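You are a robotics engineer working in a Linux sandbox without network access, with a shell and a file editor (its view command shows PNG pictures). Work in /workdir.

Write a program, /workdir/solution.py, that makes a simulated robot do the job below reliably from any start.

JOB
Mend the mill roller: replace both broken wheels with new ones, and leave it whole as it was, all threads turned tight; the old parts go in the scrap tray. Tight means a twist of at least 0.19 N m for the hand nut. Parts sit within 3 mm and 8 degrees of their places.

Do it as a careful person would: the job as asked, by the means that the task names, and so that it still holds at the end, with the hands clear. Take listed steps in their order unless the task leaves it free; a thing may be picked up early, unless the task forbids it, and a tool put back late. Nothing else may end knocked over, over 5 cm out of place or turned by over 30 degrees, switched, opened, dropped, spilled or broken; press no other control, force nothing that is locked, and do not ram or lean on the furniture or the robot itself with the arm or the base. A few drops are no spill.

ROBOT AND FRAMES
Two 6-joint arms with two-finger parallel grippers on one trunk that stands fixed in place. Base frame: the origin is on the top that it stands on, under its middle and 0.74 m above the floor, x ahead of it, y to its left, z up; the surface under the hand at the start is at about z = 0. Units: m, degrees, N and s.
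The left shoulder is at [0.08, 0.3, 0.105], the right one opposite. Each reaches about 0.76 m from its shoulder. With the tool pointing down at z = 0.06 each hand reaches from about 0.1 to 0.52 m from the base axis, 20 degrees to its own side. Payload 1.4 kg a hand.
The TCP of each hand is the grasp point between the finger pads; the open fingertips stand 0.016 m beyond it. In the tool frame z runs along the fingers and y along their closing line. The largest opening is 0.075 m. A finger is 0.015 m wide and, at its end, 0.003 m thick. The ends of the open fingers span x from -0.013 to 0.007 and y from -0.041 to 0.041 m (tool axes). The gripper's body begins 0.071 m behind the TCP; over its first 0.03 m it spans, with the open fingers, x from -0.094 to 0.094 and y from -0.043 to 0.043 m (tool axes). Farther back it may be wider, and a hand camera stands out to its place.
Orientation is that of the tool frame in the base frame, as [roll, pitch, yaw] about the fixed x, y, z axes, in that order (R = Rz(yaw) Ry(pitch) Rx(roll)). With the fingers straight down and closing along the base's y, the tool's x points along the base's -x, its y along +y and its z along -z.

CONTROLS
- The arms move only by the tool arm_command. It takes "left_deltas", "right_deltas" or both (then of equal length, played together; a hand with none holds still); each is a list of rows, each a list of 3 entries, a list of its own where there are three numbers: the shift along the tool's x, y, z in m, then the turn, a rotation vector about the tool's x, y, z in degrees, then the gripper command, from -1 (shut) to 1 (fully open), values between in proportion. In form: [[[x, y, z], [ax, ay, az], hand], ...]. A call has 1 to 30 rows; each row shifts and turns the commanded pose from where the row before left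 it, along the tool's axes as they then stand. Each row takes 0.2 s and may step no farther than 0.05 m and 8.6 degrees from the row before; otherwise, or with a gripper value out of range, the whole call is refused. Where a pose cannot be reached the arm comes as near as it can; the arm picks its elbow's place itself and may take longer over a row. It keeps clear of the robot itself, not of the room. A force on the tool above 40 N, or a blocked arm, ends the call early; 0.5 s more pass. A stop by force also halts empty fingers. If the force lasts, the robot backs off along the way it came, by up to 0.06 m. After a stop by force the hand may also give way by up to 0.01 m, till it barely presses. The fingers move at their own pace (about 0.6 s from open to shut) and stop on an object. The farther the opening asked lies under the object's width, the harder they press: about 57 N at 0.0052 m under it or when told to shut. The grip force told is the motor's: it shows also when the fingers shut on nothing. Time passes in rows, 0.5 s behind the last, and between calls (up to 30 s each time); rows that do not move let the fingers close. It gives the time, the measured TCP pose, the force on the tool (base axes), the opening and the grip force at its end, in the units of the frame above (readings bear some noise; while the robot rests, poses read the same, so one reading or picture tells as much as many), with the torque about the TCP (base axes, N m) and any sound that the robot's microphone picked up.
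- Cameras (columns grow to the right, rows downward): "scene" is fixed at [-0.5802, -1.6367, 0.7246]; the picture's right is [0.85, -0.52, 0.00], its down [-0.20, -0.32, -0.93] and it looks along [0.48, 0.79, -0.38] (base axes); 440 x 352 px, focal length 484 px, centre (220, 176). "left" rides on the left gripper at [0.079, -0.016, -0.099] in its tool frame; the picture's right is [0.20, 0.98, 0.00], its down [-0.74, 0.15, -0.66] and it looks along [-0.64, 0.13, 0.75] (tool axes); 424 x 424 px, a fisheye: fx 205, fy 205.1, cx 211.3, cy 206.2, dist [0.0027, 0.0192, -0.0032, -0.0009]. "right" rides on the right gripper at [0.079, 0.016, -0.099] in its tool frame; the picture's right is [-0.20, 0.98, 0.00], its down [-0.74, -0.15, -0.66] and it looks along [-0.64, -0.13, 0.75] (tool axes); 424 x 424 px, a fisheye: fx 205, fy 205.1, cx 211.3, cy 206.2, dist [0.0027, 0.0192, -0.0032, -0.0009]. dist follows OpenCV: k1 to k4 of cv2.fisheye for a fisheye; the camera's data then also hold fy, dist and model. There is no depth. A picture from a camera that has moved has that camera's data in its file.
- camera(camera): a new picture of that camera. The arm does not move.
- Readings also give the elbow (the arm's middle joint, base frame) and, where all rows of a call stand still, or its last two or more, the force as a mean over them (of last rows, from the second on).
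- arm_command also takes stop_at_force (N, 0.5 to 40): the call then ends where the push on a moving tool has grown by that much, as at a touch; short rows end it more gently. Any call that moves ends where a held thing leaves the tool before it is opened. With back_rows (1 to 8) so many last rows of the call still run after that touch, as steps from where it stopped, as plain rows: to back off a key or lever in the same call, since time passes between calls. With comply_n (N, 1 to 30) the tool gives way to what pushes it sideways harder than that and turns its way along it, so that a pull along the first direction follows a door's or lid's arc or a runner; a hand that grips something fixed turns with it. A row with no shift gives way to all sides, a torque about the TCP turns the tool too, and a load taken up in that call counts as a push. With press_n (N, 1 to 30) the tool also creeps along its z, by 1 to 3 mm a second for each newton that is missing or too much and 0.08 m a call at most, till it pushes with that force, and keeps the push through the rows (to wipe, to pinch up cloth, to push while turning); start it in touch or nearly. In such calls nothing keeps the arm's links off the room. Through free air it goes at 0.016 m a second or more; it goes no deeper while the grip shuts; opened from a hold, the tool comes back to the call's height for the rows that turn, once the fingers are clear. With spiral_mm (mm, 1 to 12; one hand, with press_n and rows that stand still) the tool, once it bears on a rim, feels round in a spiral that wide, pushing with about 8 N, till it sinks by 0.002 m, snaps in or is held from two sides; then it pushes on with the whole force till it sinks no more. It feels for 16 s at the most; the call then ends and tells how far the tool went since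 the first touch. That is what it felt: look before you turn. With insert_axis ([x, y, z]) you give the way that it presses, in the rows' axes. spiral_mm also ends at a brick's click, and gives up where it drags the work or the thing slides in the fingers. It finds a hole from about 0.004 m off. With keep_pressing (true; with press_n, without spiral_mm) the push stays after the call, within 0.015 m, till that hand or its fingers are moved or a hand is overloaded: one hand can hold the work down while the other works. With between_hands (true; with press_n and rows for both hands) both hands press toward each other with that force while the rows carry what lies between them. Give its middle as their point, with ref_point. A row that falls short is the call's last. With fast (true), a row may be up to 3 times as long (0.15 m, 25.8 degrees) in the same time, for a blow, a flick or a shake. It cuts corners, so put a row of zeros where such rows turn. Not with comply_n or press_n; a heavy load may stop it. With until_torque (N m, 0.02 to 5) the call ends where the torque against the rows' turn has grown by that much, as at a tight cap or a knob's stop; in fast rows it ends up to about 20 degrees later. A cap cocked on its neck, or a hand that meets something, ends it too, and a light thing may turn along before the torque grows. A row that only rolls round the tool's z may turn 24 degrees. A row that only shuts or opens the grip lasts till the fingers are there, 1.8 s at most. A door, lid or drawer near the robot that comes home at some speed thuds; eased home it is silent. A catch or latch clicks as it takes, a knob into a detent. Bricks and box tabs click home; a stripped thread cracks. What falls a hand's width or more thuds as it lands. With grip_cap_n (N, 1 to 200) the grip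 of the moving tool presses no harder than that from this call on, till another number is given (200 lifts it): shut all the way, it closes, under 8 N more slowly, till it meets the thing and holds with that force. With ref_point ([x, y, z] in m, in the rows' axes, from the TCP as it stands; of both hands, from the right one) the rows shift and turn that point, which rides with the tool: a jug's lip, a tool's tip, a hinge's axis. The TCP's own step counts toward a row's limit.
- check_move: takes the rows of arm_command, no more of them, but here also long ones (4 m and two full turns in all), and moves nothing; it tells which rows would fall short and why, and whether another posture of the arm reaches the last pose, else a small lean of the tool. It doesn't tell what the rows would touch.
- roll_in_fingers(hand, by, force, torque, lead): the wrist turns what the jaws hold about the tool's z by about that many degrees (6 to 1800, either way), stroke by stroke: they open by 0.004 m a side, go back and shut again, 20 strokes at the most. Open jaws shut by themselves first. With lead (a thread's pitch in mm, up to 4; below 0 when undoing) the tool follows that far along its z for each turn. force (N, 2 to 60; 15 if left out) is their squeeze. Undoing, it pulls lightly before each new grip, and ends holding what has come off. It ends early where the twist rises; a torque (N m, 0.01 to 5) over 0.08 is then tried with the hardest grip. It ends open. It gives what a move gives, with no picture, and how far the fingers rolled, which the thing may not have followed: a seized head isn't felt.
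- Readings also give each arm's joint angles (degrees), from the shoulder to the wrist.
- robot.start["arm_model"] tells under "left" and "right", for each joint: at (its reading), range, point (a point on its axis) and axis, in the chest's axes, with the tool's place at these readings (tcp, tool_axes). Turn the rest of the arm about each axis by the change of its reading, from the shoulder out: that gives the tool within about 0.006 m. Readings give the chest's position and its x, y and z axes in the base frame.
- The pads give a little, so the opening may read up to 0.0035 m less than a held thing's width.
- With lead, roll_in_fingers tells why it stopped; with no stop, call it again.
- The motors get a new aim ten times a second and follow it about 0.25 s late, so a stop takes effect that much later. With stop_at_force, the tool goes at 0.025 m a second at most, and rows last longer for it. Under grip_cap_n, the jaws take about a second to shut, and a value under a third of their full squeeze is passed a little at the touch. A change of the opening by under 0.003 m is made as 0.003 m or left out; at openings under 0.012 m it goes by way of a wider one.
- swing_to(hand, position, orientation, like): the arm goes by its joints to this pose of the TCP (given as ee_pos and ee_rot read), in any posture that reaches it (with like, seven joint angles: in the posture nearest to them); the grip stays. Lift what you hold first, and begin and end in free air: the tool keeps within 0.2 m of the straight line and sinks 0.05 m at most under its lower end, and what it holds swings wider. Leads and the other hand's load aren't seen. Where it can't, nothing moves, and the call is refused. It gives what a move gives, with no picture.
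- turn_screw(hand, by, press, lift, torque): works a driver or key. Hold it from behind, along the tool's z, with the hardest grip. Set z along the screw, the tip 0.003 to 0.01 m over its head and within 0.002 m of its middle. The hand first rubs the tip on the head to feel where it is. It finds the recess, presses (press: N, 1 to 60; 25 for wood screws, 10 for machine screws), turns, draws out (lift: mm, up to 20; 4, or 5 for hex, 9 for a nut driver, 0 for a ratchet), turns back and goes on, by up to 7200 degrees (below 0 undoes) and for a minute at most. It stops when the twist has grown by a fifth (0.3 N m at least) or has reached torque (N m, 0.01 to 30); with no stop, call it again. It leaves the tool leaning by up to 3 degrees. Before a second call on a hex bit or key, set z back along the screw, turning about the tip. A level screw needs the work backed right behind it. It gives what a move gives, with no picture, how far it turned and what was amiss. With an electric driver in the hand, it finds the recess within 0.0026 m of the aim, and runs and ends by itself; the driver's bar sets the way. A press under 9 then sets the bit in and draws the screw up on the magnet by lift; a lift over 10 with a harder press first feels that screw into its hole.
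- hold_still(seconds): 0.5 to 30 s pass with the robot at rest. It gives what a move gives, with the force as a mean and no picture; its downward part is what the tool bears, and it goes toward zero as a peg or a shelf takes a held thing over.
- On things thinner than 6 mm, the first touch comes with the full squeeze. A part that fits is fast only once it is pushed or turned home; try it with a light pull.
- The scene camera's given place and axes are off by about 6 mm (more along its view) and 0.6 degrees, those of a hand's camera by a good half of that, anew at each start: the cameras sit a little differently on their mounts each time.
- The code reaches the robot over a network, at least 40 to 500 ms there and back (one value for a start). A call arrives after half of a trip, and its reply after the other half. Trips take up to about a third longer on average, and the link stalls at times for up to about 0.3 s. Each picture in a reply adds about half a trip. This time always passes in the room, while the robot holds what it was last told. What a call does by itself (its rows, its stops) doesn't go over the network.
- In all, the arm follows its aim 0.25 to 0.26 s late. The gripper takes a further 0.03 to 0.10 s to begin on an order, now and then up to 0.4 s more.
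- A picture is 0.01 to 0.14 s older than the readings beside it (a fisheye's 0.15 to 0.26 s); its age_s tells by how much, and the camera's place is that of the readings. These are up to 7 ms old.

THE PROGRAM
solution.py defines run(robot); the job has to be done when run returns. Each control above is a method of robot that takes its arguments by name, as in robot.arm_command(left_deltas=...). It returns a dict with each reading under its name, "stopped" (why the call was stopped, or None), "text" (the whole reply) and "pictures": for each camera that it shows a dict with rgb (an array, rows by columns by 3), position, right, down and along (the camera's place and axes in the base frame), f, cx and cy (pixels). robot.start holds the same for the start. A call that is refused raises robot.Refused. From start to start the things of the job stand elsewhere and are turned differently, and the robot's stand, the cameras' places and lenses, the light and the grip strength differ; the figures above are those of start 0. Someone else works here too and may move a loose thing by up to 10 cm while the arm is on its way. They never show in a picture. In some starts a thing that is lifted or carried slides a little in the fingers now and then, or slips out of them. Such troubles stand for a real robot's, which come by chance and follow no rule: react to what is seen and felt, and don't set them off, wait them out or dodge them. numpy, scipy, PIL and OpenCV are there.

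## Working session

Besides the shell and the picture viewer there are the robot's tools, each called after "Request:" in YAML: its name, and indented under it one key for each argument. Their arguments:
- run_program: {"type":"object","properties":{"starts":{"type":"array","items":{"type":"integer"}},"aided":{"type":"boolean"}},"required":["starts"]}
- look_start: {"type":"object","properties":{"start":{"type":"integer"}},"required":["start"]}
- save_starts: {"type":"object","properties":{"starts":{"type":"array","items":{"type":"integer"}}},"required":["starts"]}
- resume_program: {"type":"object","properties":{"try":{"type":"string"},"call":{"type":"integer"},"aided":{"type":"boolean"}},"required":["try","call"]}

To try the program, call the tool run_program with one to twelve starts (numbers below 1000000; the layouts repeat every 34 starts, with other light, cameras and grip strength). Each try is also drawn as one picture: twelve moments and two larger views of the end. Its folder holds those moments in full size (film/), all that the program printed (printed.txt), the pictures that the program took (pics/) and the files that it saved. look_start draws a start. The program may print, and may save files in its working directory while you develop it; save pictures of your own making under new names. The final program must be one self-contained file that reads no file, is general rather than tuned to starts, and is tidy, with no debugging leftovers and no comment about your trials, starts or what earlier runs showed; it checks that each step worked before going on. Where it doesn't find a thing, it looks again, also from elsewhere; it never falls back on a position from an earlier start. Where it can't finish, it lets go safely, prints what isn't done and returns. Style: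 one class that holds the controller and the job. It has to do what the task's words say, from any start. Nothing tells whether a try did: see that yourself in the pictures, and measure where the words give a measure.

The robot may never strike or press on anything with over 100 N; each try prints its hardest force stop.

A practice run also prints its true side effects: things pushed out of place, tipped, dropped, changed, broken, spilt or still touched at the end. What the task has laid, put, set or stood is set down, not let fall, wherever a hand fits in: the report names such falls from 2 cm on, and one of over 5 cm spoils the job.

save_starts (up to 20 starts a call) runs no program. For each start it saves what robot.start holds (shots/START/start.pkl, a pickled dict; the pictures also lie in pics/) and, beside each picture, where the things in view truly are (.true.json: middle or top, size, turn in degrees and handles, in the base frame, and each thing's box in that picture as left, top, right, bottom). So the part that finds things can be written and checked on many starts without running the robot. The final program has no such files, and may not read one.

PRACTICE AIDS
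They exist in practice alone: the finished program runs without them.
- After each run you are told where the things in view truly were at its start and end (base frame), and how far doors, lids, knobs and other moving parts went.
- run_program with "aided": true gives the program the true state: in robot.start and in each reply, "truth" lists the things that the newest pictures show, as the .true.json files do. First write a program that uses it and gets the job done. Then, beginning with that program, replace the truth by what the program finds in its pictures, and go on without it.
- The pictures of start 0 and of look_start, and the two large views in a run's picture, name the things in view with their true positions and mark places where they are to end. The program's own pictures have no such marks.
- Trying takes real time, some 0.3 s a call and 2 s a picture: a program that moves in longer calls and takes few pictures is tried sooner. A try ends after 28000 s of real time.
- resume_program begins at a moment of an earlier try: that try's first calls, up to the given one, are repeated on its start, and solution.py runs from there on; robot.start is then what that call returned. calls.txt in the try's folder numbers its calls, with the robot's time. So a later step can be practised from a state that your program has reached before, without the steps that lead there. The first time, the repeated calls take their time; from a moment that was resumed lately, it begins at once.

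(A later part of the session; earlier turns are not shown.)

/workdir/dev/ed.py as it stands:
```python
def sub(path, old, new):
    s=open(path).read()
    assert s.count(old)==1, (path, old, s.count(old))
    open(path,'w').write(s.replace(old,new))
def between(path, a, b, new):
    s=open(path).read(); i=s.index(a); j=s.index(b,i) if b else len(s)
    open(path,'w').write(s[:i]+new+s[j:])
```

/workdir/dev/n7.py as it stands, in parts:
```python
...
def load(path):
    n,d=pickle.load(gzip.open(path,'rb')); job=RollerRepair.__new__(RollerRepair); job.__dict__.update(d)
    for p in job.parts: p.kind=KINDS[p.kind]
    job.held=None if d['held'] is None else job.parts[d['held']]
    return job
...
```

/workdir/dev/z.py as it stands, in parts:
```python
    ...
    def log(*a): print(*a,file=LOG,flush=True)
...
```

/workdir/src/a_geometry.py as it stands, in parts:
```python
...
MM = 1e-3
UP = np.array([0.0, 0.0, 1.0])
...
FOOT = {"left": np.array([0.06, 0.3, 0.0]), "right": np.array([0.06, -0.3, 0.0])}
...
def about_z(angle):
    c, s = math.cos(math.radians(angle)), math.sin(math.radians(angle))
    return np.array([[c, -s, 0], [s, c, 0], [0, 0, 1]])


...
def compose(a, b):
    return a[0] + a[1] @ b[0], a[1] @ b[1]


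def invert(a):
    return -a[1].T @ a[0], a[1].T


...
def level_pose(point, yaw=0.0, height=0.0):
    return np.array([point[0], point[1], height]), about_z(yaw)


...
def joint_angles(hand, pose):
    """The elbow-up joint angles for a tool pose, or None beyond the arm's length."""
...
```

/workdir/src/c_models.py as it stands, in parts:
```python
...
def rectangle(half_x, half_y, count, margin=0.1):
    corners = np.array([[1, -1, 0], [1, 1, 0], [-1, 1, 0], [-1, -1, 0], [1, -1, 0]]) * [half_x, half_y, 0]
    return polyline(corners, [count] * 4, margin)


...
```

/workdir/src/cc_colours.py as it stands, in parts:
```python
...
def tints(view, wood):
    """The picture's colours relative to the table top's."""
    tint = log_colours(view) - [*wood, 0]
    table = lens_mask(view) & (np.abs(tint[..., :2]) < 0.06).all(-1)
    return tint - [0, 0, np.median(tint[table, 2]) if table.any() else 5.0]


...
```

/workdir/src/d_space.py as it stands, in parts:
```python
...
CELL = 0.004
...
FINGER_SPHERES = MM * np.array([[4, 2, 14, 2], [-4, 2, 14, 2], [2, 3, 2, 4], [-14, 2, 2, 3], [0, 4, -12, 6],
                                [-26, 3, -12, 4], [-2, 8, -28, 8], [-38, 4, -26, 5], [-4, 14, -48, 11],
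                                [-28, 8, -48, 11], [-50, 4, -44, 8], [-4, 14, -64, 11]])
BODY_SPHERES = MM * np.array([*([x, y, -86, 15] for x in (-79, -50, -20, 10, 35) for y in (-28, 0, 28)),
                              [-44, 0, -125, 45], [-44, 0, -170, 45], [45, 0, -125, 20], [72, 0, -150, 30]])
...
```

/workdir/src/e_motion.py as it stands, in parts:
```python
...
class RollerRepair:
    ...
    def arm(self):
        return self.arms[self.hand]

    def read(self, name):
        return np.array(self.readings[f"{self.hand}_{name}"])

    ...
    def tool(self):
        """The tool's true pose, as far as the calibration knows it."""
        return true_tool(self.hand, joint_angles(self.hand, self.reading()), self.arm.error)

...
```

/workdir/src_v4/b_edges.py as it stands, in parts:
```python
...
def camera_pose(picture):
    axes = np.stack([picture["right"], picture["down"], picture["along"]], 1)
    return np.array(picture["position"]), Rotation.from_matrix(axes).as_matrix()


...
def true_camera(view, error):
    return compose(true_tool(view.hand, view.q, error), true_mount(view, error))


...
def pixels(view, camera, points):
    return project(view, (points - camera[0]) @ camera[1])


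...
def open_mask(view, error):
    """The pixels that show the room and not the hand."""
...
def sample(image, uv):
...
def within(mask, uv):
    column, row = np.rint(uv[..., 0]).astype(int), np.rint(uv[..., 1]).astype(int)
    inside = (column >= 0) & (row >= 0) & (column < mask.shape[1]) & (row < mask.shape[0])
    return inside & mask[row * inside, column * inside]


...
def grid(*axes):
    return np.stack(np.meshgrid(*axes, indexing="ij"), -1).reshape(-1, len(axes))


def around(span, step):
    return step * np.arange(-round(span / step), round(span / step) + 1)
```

View /workdir/pics/hop.png

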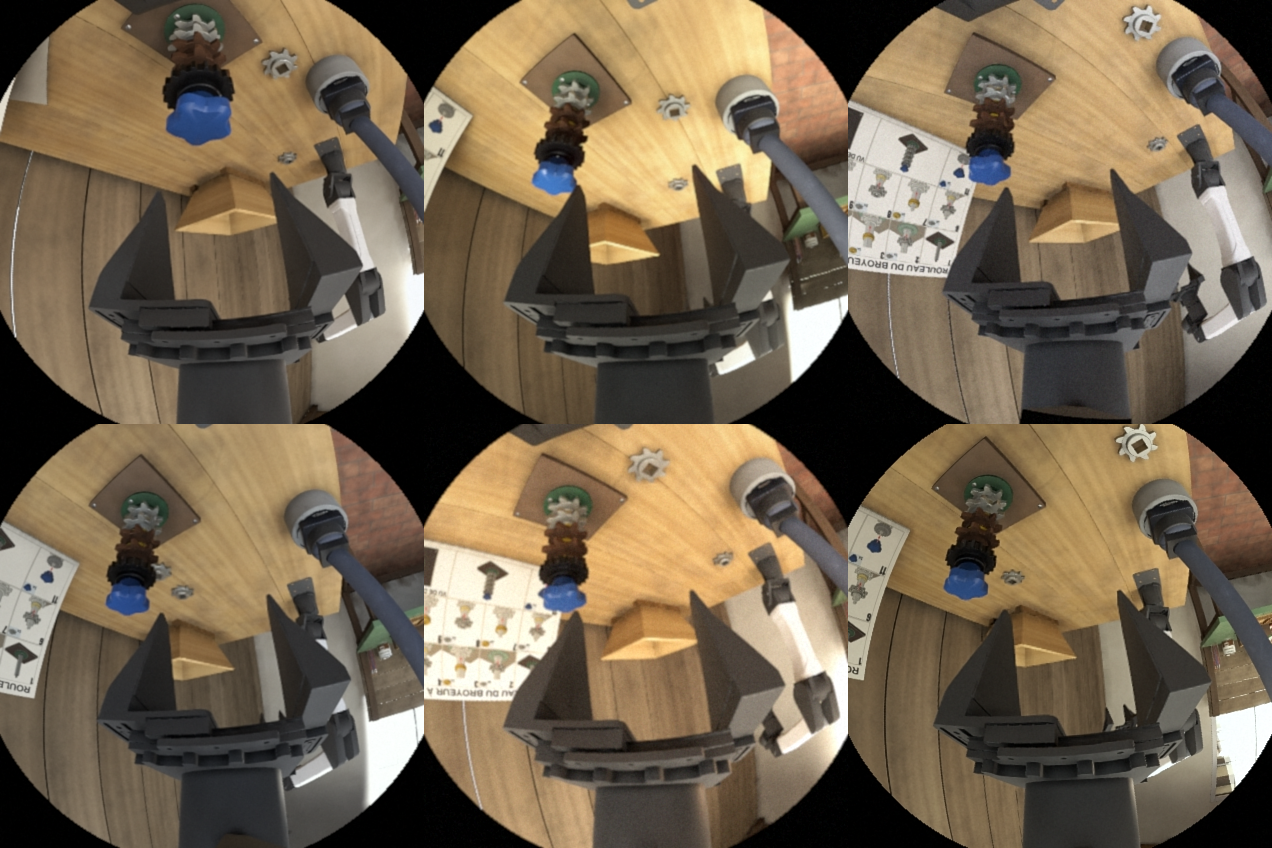

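```bash
cd /workdir && cat > dev/hd.py <<'EOF'
import sys,re,subprocess,ast
exec(open('/workdir/dev/n7.py').read().split("\nif __name__")[0])
def hopper_of(job):
    # true hopper in the arm's calibrated frame (shifted with the roller)
    if job.hand=='left': return None
    r=job.roller[0]; return level_pose((r[0]+0.275,r[1]+0.44),-82)
def dist(P,H):
    L=(P-H[0])@H[1]; half=0.075+(0.132-0.075)*np.clip(L[:,2]/0.143,0,1)
    a=np.hypot(np.maximum(abs(L[:,0])-half,0),np.maximum(abs(L[:,1])-half,0)); b=np.maximum(L[:,2]-0.143,0)
    rim=np.hypot(np.hypot(np.maximum(abs(L[:,0])-.132,0),np.maximum(abs(L[:,1])-.132,0)),L[:,2]-0.143)
    return np.minimum(np.hypot(a*0.93,b),rim)
if __name__=='__main__':
 for d in sorted(glob.glob('/workdir/runs/02[46]_start*')):
    job=load(d+'/ck_end.pkz'); H=hopper_of(job)
    if H is None: continue
    L=pickle.load(open(d+'/log.pkl','rb')); best=(1,0)
    for e in L[35:]:
        if 'right_ee_pos' not in e: continue
        job.readings=e; t=job.tool(); S=np.array([*BODY_SPHERES,*FINGER_SPHERES+[0,.025,0,0],*(FINGER_SPHERES+[0,.025,0,0])*[1,-1,1,1]])
        best=min(best,((dist(t[0]+S[:,:3]@t[1].T,H)-S[:,3]).min(),e['n']))
    print(d[-12:],'%.0f mm at call %d'%(best[0]/MM,best[1]))
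EOF
python3 dev/hd.py
```

```text
/024_start10 148 mm at call 159
/024_start11 100 mm at call 308
/024_start13 36 mm at call 290
/024_start16 100 mm at call 321
/024_start18 101 mm at call 400
/024_start20 10 mm at call 279
/024_start25 47 mm at call 275
s/024_start3 70 mm at call 292
/024_start32 151 mm at call 195
/024_start41 271 mm at call 35
s/024_start5 30 mm at call 232
026_start109 -8 mm at call 621
/026_start39 29 mm at call 249
/026_start42 65 mm at call 367
/026_start43 57 mm at call 319
/026_start44 79 mm at call 262
/026_start46 69 mm at call 285
/026_start58 92 mm at call 287
/026_start60 74 mm at call 349
/026_start61 29 mm at call 290
/026_start66 109 mm at call 307
```

```bash
cd /workdir && cat > dev/vw.py <<'EOF'
exec(open('/workdir/dev/hd.py').read().split("\nif __name__")[0])
def view_at(d,job,n,gap=0.075):
    f=f'{d}/pics/{n:03d}_{job.hand}'; p=json.load(open(f+'.json'))
    v=SimpleNamespace(hand=job.hand,q=joint_angles(job.hand,compose(camera_pose(p),invert(job.arm.mount))),mount=job.arm.mount,gap=gap,
      rgb=cv2.imread(f+'.png')[...,::-1].copy(),dist=np.array(p['dist']),centre=np.array([p['cx'],p['cy']]),focal=np.array([p['f'],p['fy']]),n=n)
    v.camera,v.usable=true_camera(v,job.arm.error),open_mask(v,job.arm.error); return v
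def pic_numbers(d,job): return [int(f.split('/')[-1].split('_')[0]) for f in sorted(glob.glob(f'{d}/pics/*_{job.hand}.png'))]
def survey_views(d,job):
    T=open(d+'/trace.txt').read().split('\n'); a=[int(l.split()[0]) for l in T if 'calibrate True' in l][0]; b=[int(l.split()[0]) for l in T if 'survey' in l][0]
    return [view_at(d,job,n) for n in pic_numbers(d,job) if a<n<=b]
def crop(v,P,half=80,scale=3,centre=None):
    uv=pixels(v,v.camera,P); c=(uv.mean(0) if centre is None else centre).astype(int); x0,y0=np.clip(c-half,0,424-2*half)
    im=cv2.resize(v.rgb[y0:y0+2*half,x0:x0+2*half],None,fx=scale,fy=scale,interpolation=cv2.INTER_CUBIC)
    for p in uv: cv2.circle(im,tuple(np.rint((p-[x0,y0]+.5)*scale-.5).astype(int).tolist()),1,(0,255,255),-1)
    return im
def sheet(ims,cols,path):
    ims=list(ims)+[0*ims[0]]*(-len(ims)%cols)
    cv2.imwrite(path,np.vstack([np.hstack(ims[i:i+cols]) for i in range(0,len(ims),cols)])[...,::-1])
EOF
cat > /tmp/h1.py <<'EOF'
exec(open('/workdir/dev/vw.py').read())
ims=[]
for run,ns in (('026_start109',(586,600)),('026_start39',(None,)),('026_start60',(None,)),('026_start66',(None,)),('024_start20',(None,))):
    d='/workdir/runs/'+run; job=load(d+'/ck_end.pkz'); H=hopper_of(job)
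    P=np.concatenate([rectangle(.132,.132,8,0)[0]+.143*UP,rectangle(.075,.075,4,0)[0]+0.015*UP])@H[1].T+H[0]
    for n in ns:
        v=view_at(d,job,n) if n else max(survey_views(d,job),key=lambda v:within(v.usable,pixels(v,v.camera,P)).sum())
        ims.append(cv2.resize(crop(v,P,130 if n else 65,3 if n else 6),(480,480),interpolation=cv2.INTER_AREA))
sheet(ims,3,'/workdir/pics/hop.png')
EOF
python3 /tmp/h1.py
```

```text
Traceback (most recent call last):
  File "/tmp/h1.py", line 7, in <module>
    v=view_at(d,job,n) if n else max(survey_views(d,job),key=lambda v:within(v.usable,pixels(v,v.camera,P)).sum())
      ~~~~~~~^^^^^^^^^
  File "<string>", line 3, in view_at
FileNotFoundError: [Errno 2] No such file or directory: '/workdir/runs/026_start109/pics/586_right.json'
```

View /workdir/pics/hop.png

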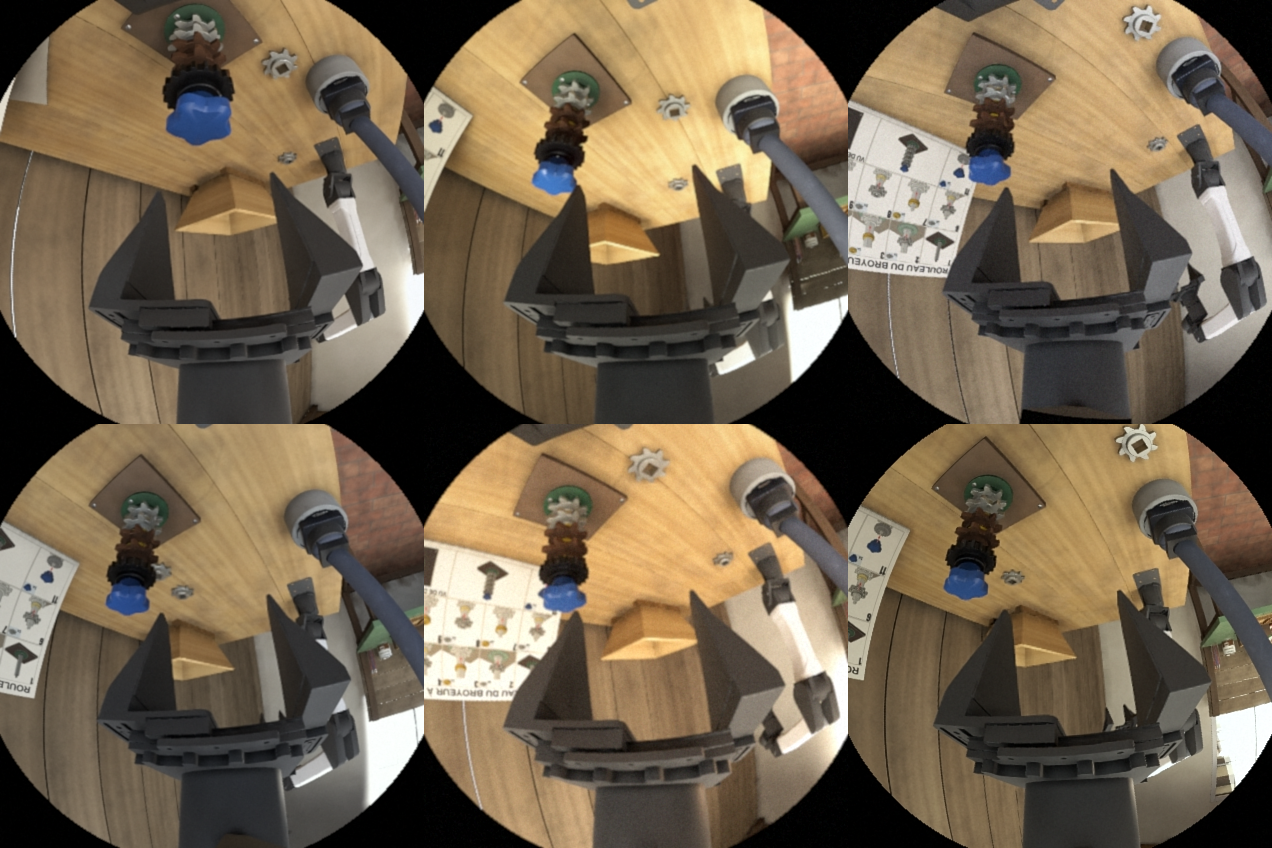

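```bash
cd /workdir && python3 - <<'EOF'
exec(open('/workdir/dev/ed.py').read())
V='/workdir/dev/vw.py'
sub(V,"f=f'{d}/pics/{n:03d}_{job.hand}';","f=pic_files(d,job)[n];")
between(V,"def pic_numbers","def survey_views","""import functools
@functools.cache
def _pf(d,hand):
    L=pickle.load(open(d+'/log.pkl','rb')); ns=[e['n'] for e in L[1:] if e['call'][0]=='camera' and e['call'][1]['camera']==hand]
    fs=sorted(glob.glob(f'{d}/pics/*_{hand}.png'),key=lambda f:int(f.split('/')[-1].split('_')[0]))[1:]
    return {n:f[:-4] for n,f in zip(ns,fs)}
def pic_files(d,job): return _pf(d,job.hand)
def pic_numbers(d,job): return list(pic_files(d,job))
""")
EOF
python3 /tmp/h1.py
```

```text
(no output)
```

View /workdir/pics/hop.png

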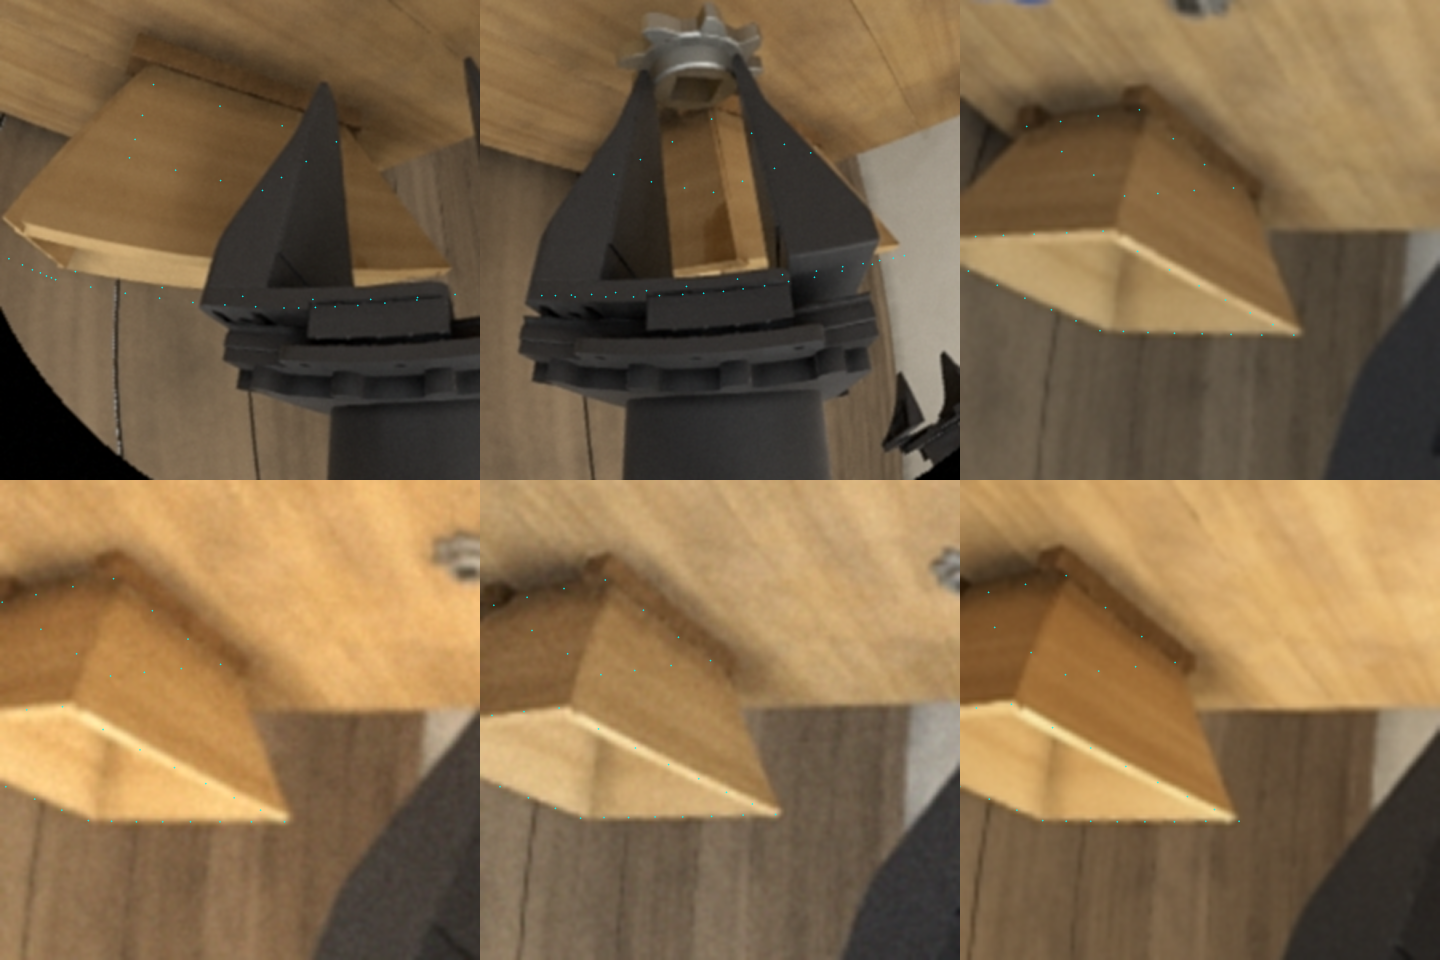

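```bash
cd /workdir && cat > /tmp/h2.py <<'EOF'
exec(open('/workdir/dev/vw.py').read())
HOPPER=(0.132,0.143)
def hopper_pose(views, wood, centre):
    """The hopper has the table's colour; it is known by its rim, a square that is brighter than all around it."""
    side = around(0.95, 2 * CELL)
    cells = (grid(side, side, [HOPPER[1]]) + centre).reshape(len(side), len(side), 3)
    total, count = 0 * cells, 0 * cells[..., :1]
    for view in views:
        uv = pixels(view, view.camera, cells)
        shown = within(view.usable, uv)[..., None]
        total, count = total + shown * sample(tints(view, wood), uv), count + shown
    tint = total / np.maximum(count, 1)
    bright = np.where(count[..., 0] > 0, tint[..., 2] - 2 * np.abs(tint[..., 1]), np.nan)
    best = []
    offsets = grid(*[around(0.22, 2 * CELL)] * 2, [0])
    n=len(around(0.22,2*CELL))
    for yaw in range(0, 90, 5):
        steps = []
        for quarter in range(0, 360, 90):
            out, along, _ = (offsets @ about_z(yaw + quarter)).T.reshape(3, n, n)
            kernel = np.sign(HOPPER[0] - out) * (np.abs(out - HOPPER[0]) < 0.025) * (np.abs(along) < 0.11)
            known=np.isfinite(bright).astype(float); b=np.nan_to_num(bright)
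            m=[cv2.filter2D(b,-1,k)/np.maximum(cv2.filter2D(known,-1,k),0.3*k.sum()) for k in (1.*(kernel>0),1.*(kernel<0))]
            steps.append(m[0]-m[1])
        score=np.min(steps,0); i=np.unravel_index(score.argmax(),score.shape)
        best.append((score[i],cells[i],yaw))
    best.sort(key=lambda b:-b[0])
    other=[b for b in best if np.linalg.norm(b[1]-best[0][1])>0.1]
    return best[0],other[0][0] if other else 0,bright
ims=[]
for d in sorted(glob.glob('/workdir/runs/02[46]_start*')):
    job=load(d+'/ck_end.pkz'); H=hopper_of(job); V=survey_views(d,job); t=time.time()
    (s,p,y),o,b=hopper_pose(V,job.wood,FOOT[job.hand])
    print(d[-12:],len(V),'score %.2f other %.2f'%(s,o),(p-(H[0] if H else 0))[:2]/MM,y,'%.1fs'%(time.time()-t))
    ims.append(np.dstack([(np.nan_to_num(b,nan=-2)*120+180).clip(0,255).astype(np.uint8)[::-1,::-1]]*3))
sheet(ims,6,'/workdir/pics/hop.png')
EOF
python3 /tmp/h2.py
```

```text
/024_start10 6 score 0.40 other 0.30 [ -2.1 -16.2] 5 0.8s
/024_start11 6 score 0.37 other 0.26 [-9.5  3.1] 10 0.7s
/024_start13 6 score 0.31 other 0.23 [-1.3 -2.6] 5 0.7s
/024_start16 6 score 0.30 other 0.30 [-1214.1   411.4] 0 0.7s
/024_start18 6 score 0.29 other 0.26 [-422.6 -499. ] 35 0.7s
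s/024_start2 6 score 0.32 other 0.22 [-332.   52.] 65 0.7s
/024_start20 6 score 0.35 other 0.26 [ 3.7 -8.2] 5 0.7s
/024_start25 6 score 0.33 other 0.25 [-6.1 -6.5] 5 0.7s
s/024_start3 6 score 0.42 other 0.26 [-3.1 -3.6] 5 0.7s
/024_start32 6 score 0.35 other 0.24 [-12.2   0.8] 10 0.7s
/024_start41 6 score 0.47 other 0.29 [ 1.1 -2. ] 5 0.7s
s/024_start5 6 score 0.32 other 0.00 [ -1.7 -17.3] 5 0.7s
026_start109 6 score 0.32 other 0.15 [-7.5  0.1] 10 0.7s
/026_start39 6 score 0.34 other 0.21 [-11.2  -0.5] 5 0.7s
/026_start42 6 score 0.32 other 0.22 [-9.3  7.9] 5 0.7s
/026_start43 6 score 0.28 other 0.27 [-8.4  8.3] 5 0.7s
/026_start44 6 score 0.36 other 0.29 [-365.  -292.1] 15 0.7s
/026_start46 6 score 0.27 other 0.27 [-15.4 -27.7] 5 0.7s
/026_start48 6 score 0.41 other 0.39 [-300.   44.] 50 0.7s
/026_start51 6 score 0.33 other 0.16 [-300.   44.] 50 0.7s
/026_start58 6 score 0.35 other 0.30 [-14.4 -17.1] 10 0.7s
/026_start60 6 score 0.27 other 0.24 [-8.9 -8.2] 5 0.8s
/026_start61 6 score 0.33 other 0.13 [-2.  -0.1] 5 0.8s
/026_start66 6 score 0.32 other 0.25 [-10.6   9.8] 5 0.7s
```

View /workdir/pics/hop.png

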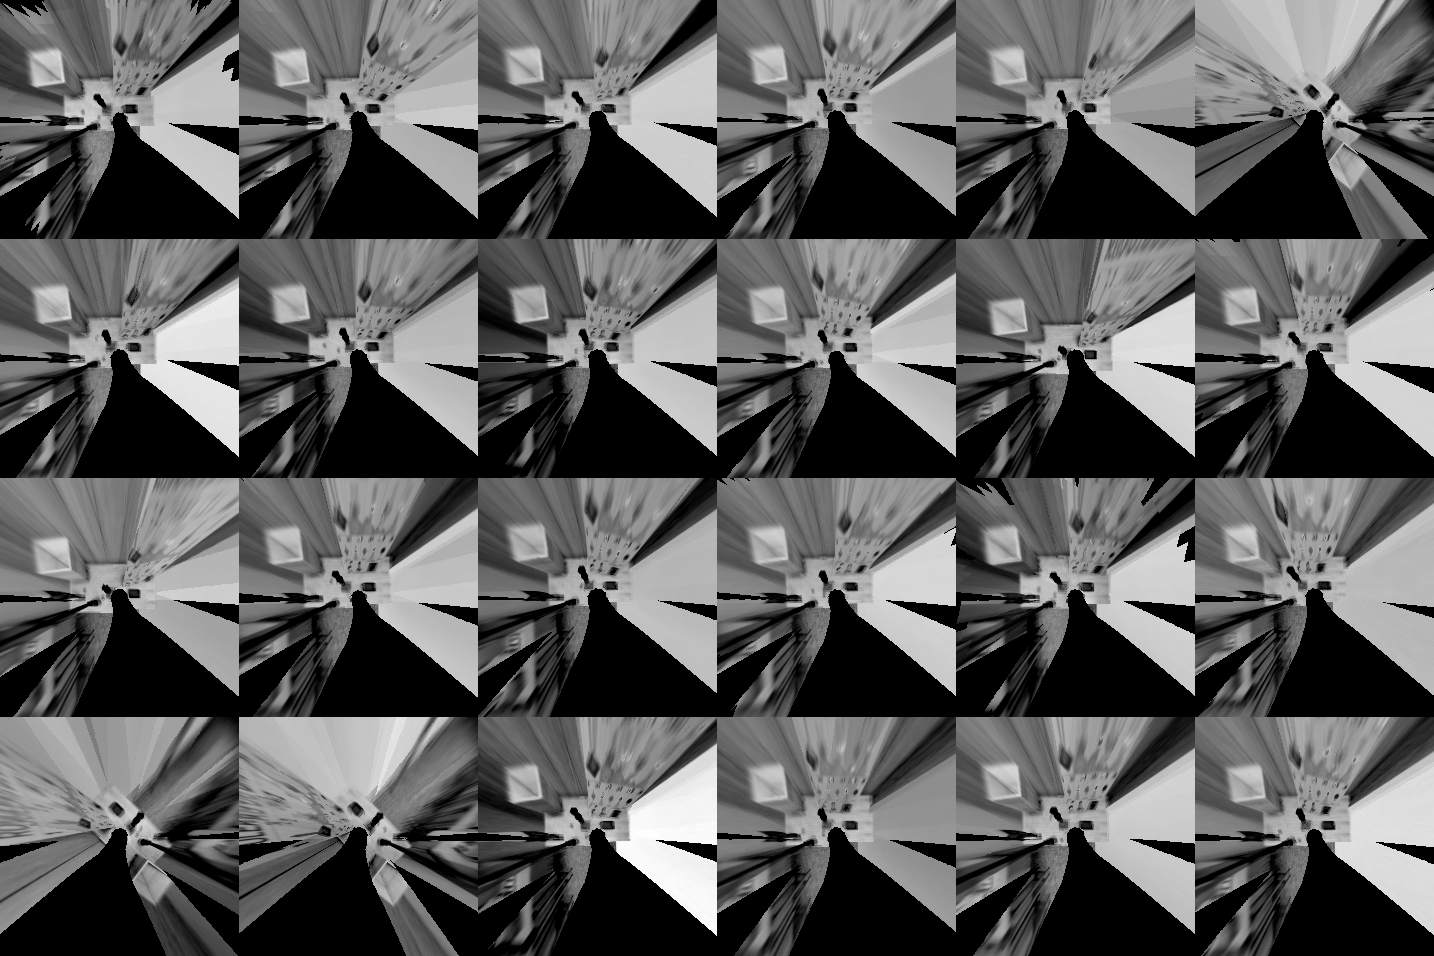

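```bash
cd /workdir && cat > /tmp/h3.py <<'EOF'
exec(open('/workdir/dev/vw.py').read())
HOPPER=(0.132,0.143)
def hopper_pose(views, wood, centre):
    side, near = around(0.95, 2 * CELL), around(0.22, 2 * CELL)
    cells = (grid(side, side, [HOPPER[1]]) + centre).reshape(len(side), len(side), 3)
    spots = [pixels(view, view.camera, cells) for view in views]
    shown = np.array([within(view.usable, uv) for view, uv in zip(views, spots)])[..., None]
    tint = (shown * [sample(tints(view, wood), uv) for view, uv in zip(views, spots)]).sum(0) / shown.sum(0).clip(1)
    woody = (np.abs(tint[..., :2]).max(-1) < 0.2) & (tint[..., 2] > -0.6) & shown.any((0, -1))
    bright = (tint[..., 2] - np.abs(tint[..., 1])).clip(-1, 0.5)
    best = []
    for yaw in range(0, 90, 4):
        sides = [(grid(near, near, [0]) @ about_z(yaw + quarter))[:, 0].reshape(len(near), -1) - HOPPER[0] for quarter in range(0, 360, 90)]
        kernels = [-np.sign(out) * (np.abs(out) < 0.025) * (np.maximum(sides[k - 1], sides[k - 3]) < -0.02) for k, out in enumerate(sides)]
        inside = np.max(sides, 0) < -0.01
        score = (np.min([cv2.filter2D(bright, -1, 2 * kernel / np.abs(kernel).sum()) for kernel in kernels], 0)
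                 - 2 * cv2.filter2D(1.0 - woody, -1, inside / inside.sum()))
        i=np.unravel_index(score.argmax(),score.shape)
        s2=score.copy(); s2[np.linalg.norm(cells-cells[i],axis=-1)<0.1]=-9
        best.append((score[i],cells[i],yaw,s2.max()))
    best.sort(key=lambda b:-b[0])
    return best[0][:3],max([b[0] for b in best if np.linalg.norm(b[1]-best[0][1])>0.1]+[best[0][3]])
for d in sorted(glob.glob('/workdir/runs/02[46]_start*')):
    job=load(d+'/ck_end.pkz'); H=hopper_of(job); V=survey_views(d,job); t=time.time()
    (s,p,y),o=hopper_pose(V,job.wood,FOOT[job.hand])
    print(d[-12:],len(V),'score %.2f other %.2f'%(s,o),(p-(H[0] if H else 0))[:2]/MM,y,'%.1fs'%(time.time()-t))
EOF
python3 /tmp/h3.py
```

```text
/024_start10 6 score 0.38 other 0.03 [ -2.1 -16.2] 8 0.4s
/024_start11 6 score 0.34 other 0.03 [ -9.5 -12.9] 8 0.4s
/024_start13 6 score 0.30 other 0.02 [-1.3 -2.6] 4 0.4s
/024_start16 6 score 0.27 other 0.06 [ -6.1 -12.6] 4 0.4s
/024_start18 6 score 0.25 other 0.07 [-14.6   5. ] 8 0.4s
s/024_start2 6 score 0.05 other 0.04 [-332.   44.] 64 0.4s
/024_start20 6 score 0.31 other 0.02 [-4.3 -0.2] 4 0.4s
/024_start25 6 score 0.32 other 0.03 [-6.1 -6.5] 8 0.4s
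s/024_start3 6 score 0.40 other -0.07 [ -3.1 -11.6] 8 0.4s
/024_start32 6 score 0.32 other 0.05 [-12.2   0.8] 8 0.4s
/024_start41 6 score 0.43 other 0.03 [ 1.1 -2. ] 8 0.4s
s/024_start5 6 score 0.31 other 0.02 [ -9.7 -17.3] 4 0.4s
026_start109 6 score 0.29 other 0.03 [-7.5  0.1] 8 0.4s
/026_start39 6 score 0.31 other 0.03 [-11.2  -0.5] 4 0.4s
/026_start42 6 score 0.29 other 0.03 [-9.3  7.9] 4 0.4s
/026_start43 6 score 0.26 other 0.07 [-8.4  8.3] 4 0.4s
/026_start44 6 score 0.28 other -0.02 [-5.   3.9] 8 0.4s
/026_start46 6 score 0.24 other 0.02 [-15.4 -27.7] 4 0.4s
/026_start48 6 score 0.18 other 0.03 [-300.   36.] 48 0.4s
/026_start51 6 score 0.04 other 0.03 [ 708. -436.] 72 0.4s
/026_start58 6 score 0.35 other 0.00 [-14.4  -9.1] 8 0.4s
/026_start60 6 score 0.25 other 0.06 [-8.9  7.8] 8 0.4s
/026_start61 6 score 0.31 other 0.02 [-2.  -0.1] 4 0.4s
/026_start66 6 score 0.30 other 0.05 [-10.6   9.8] 8 0.4s
```

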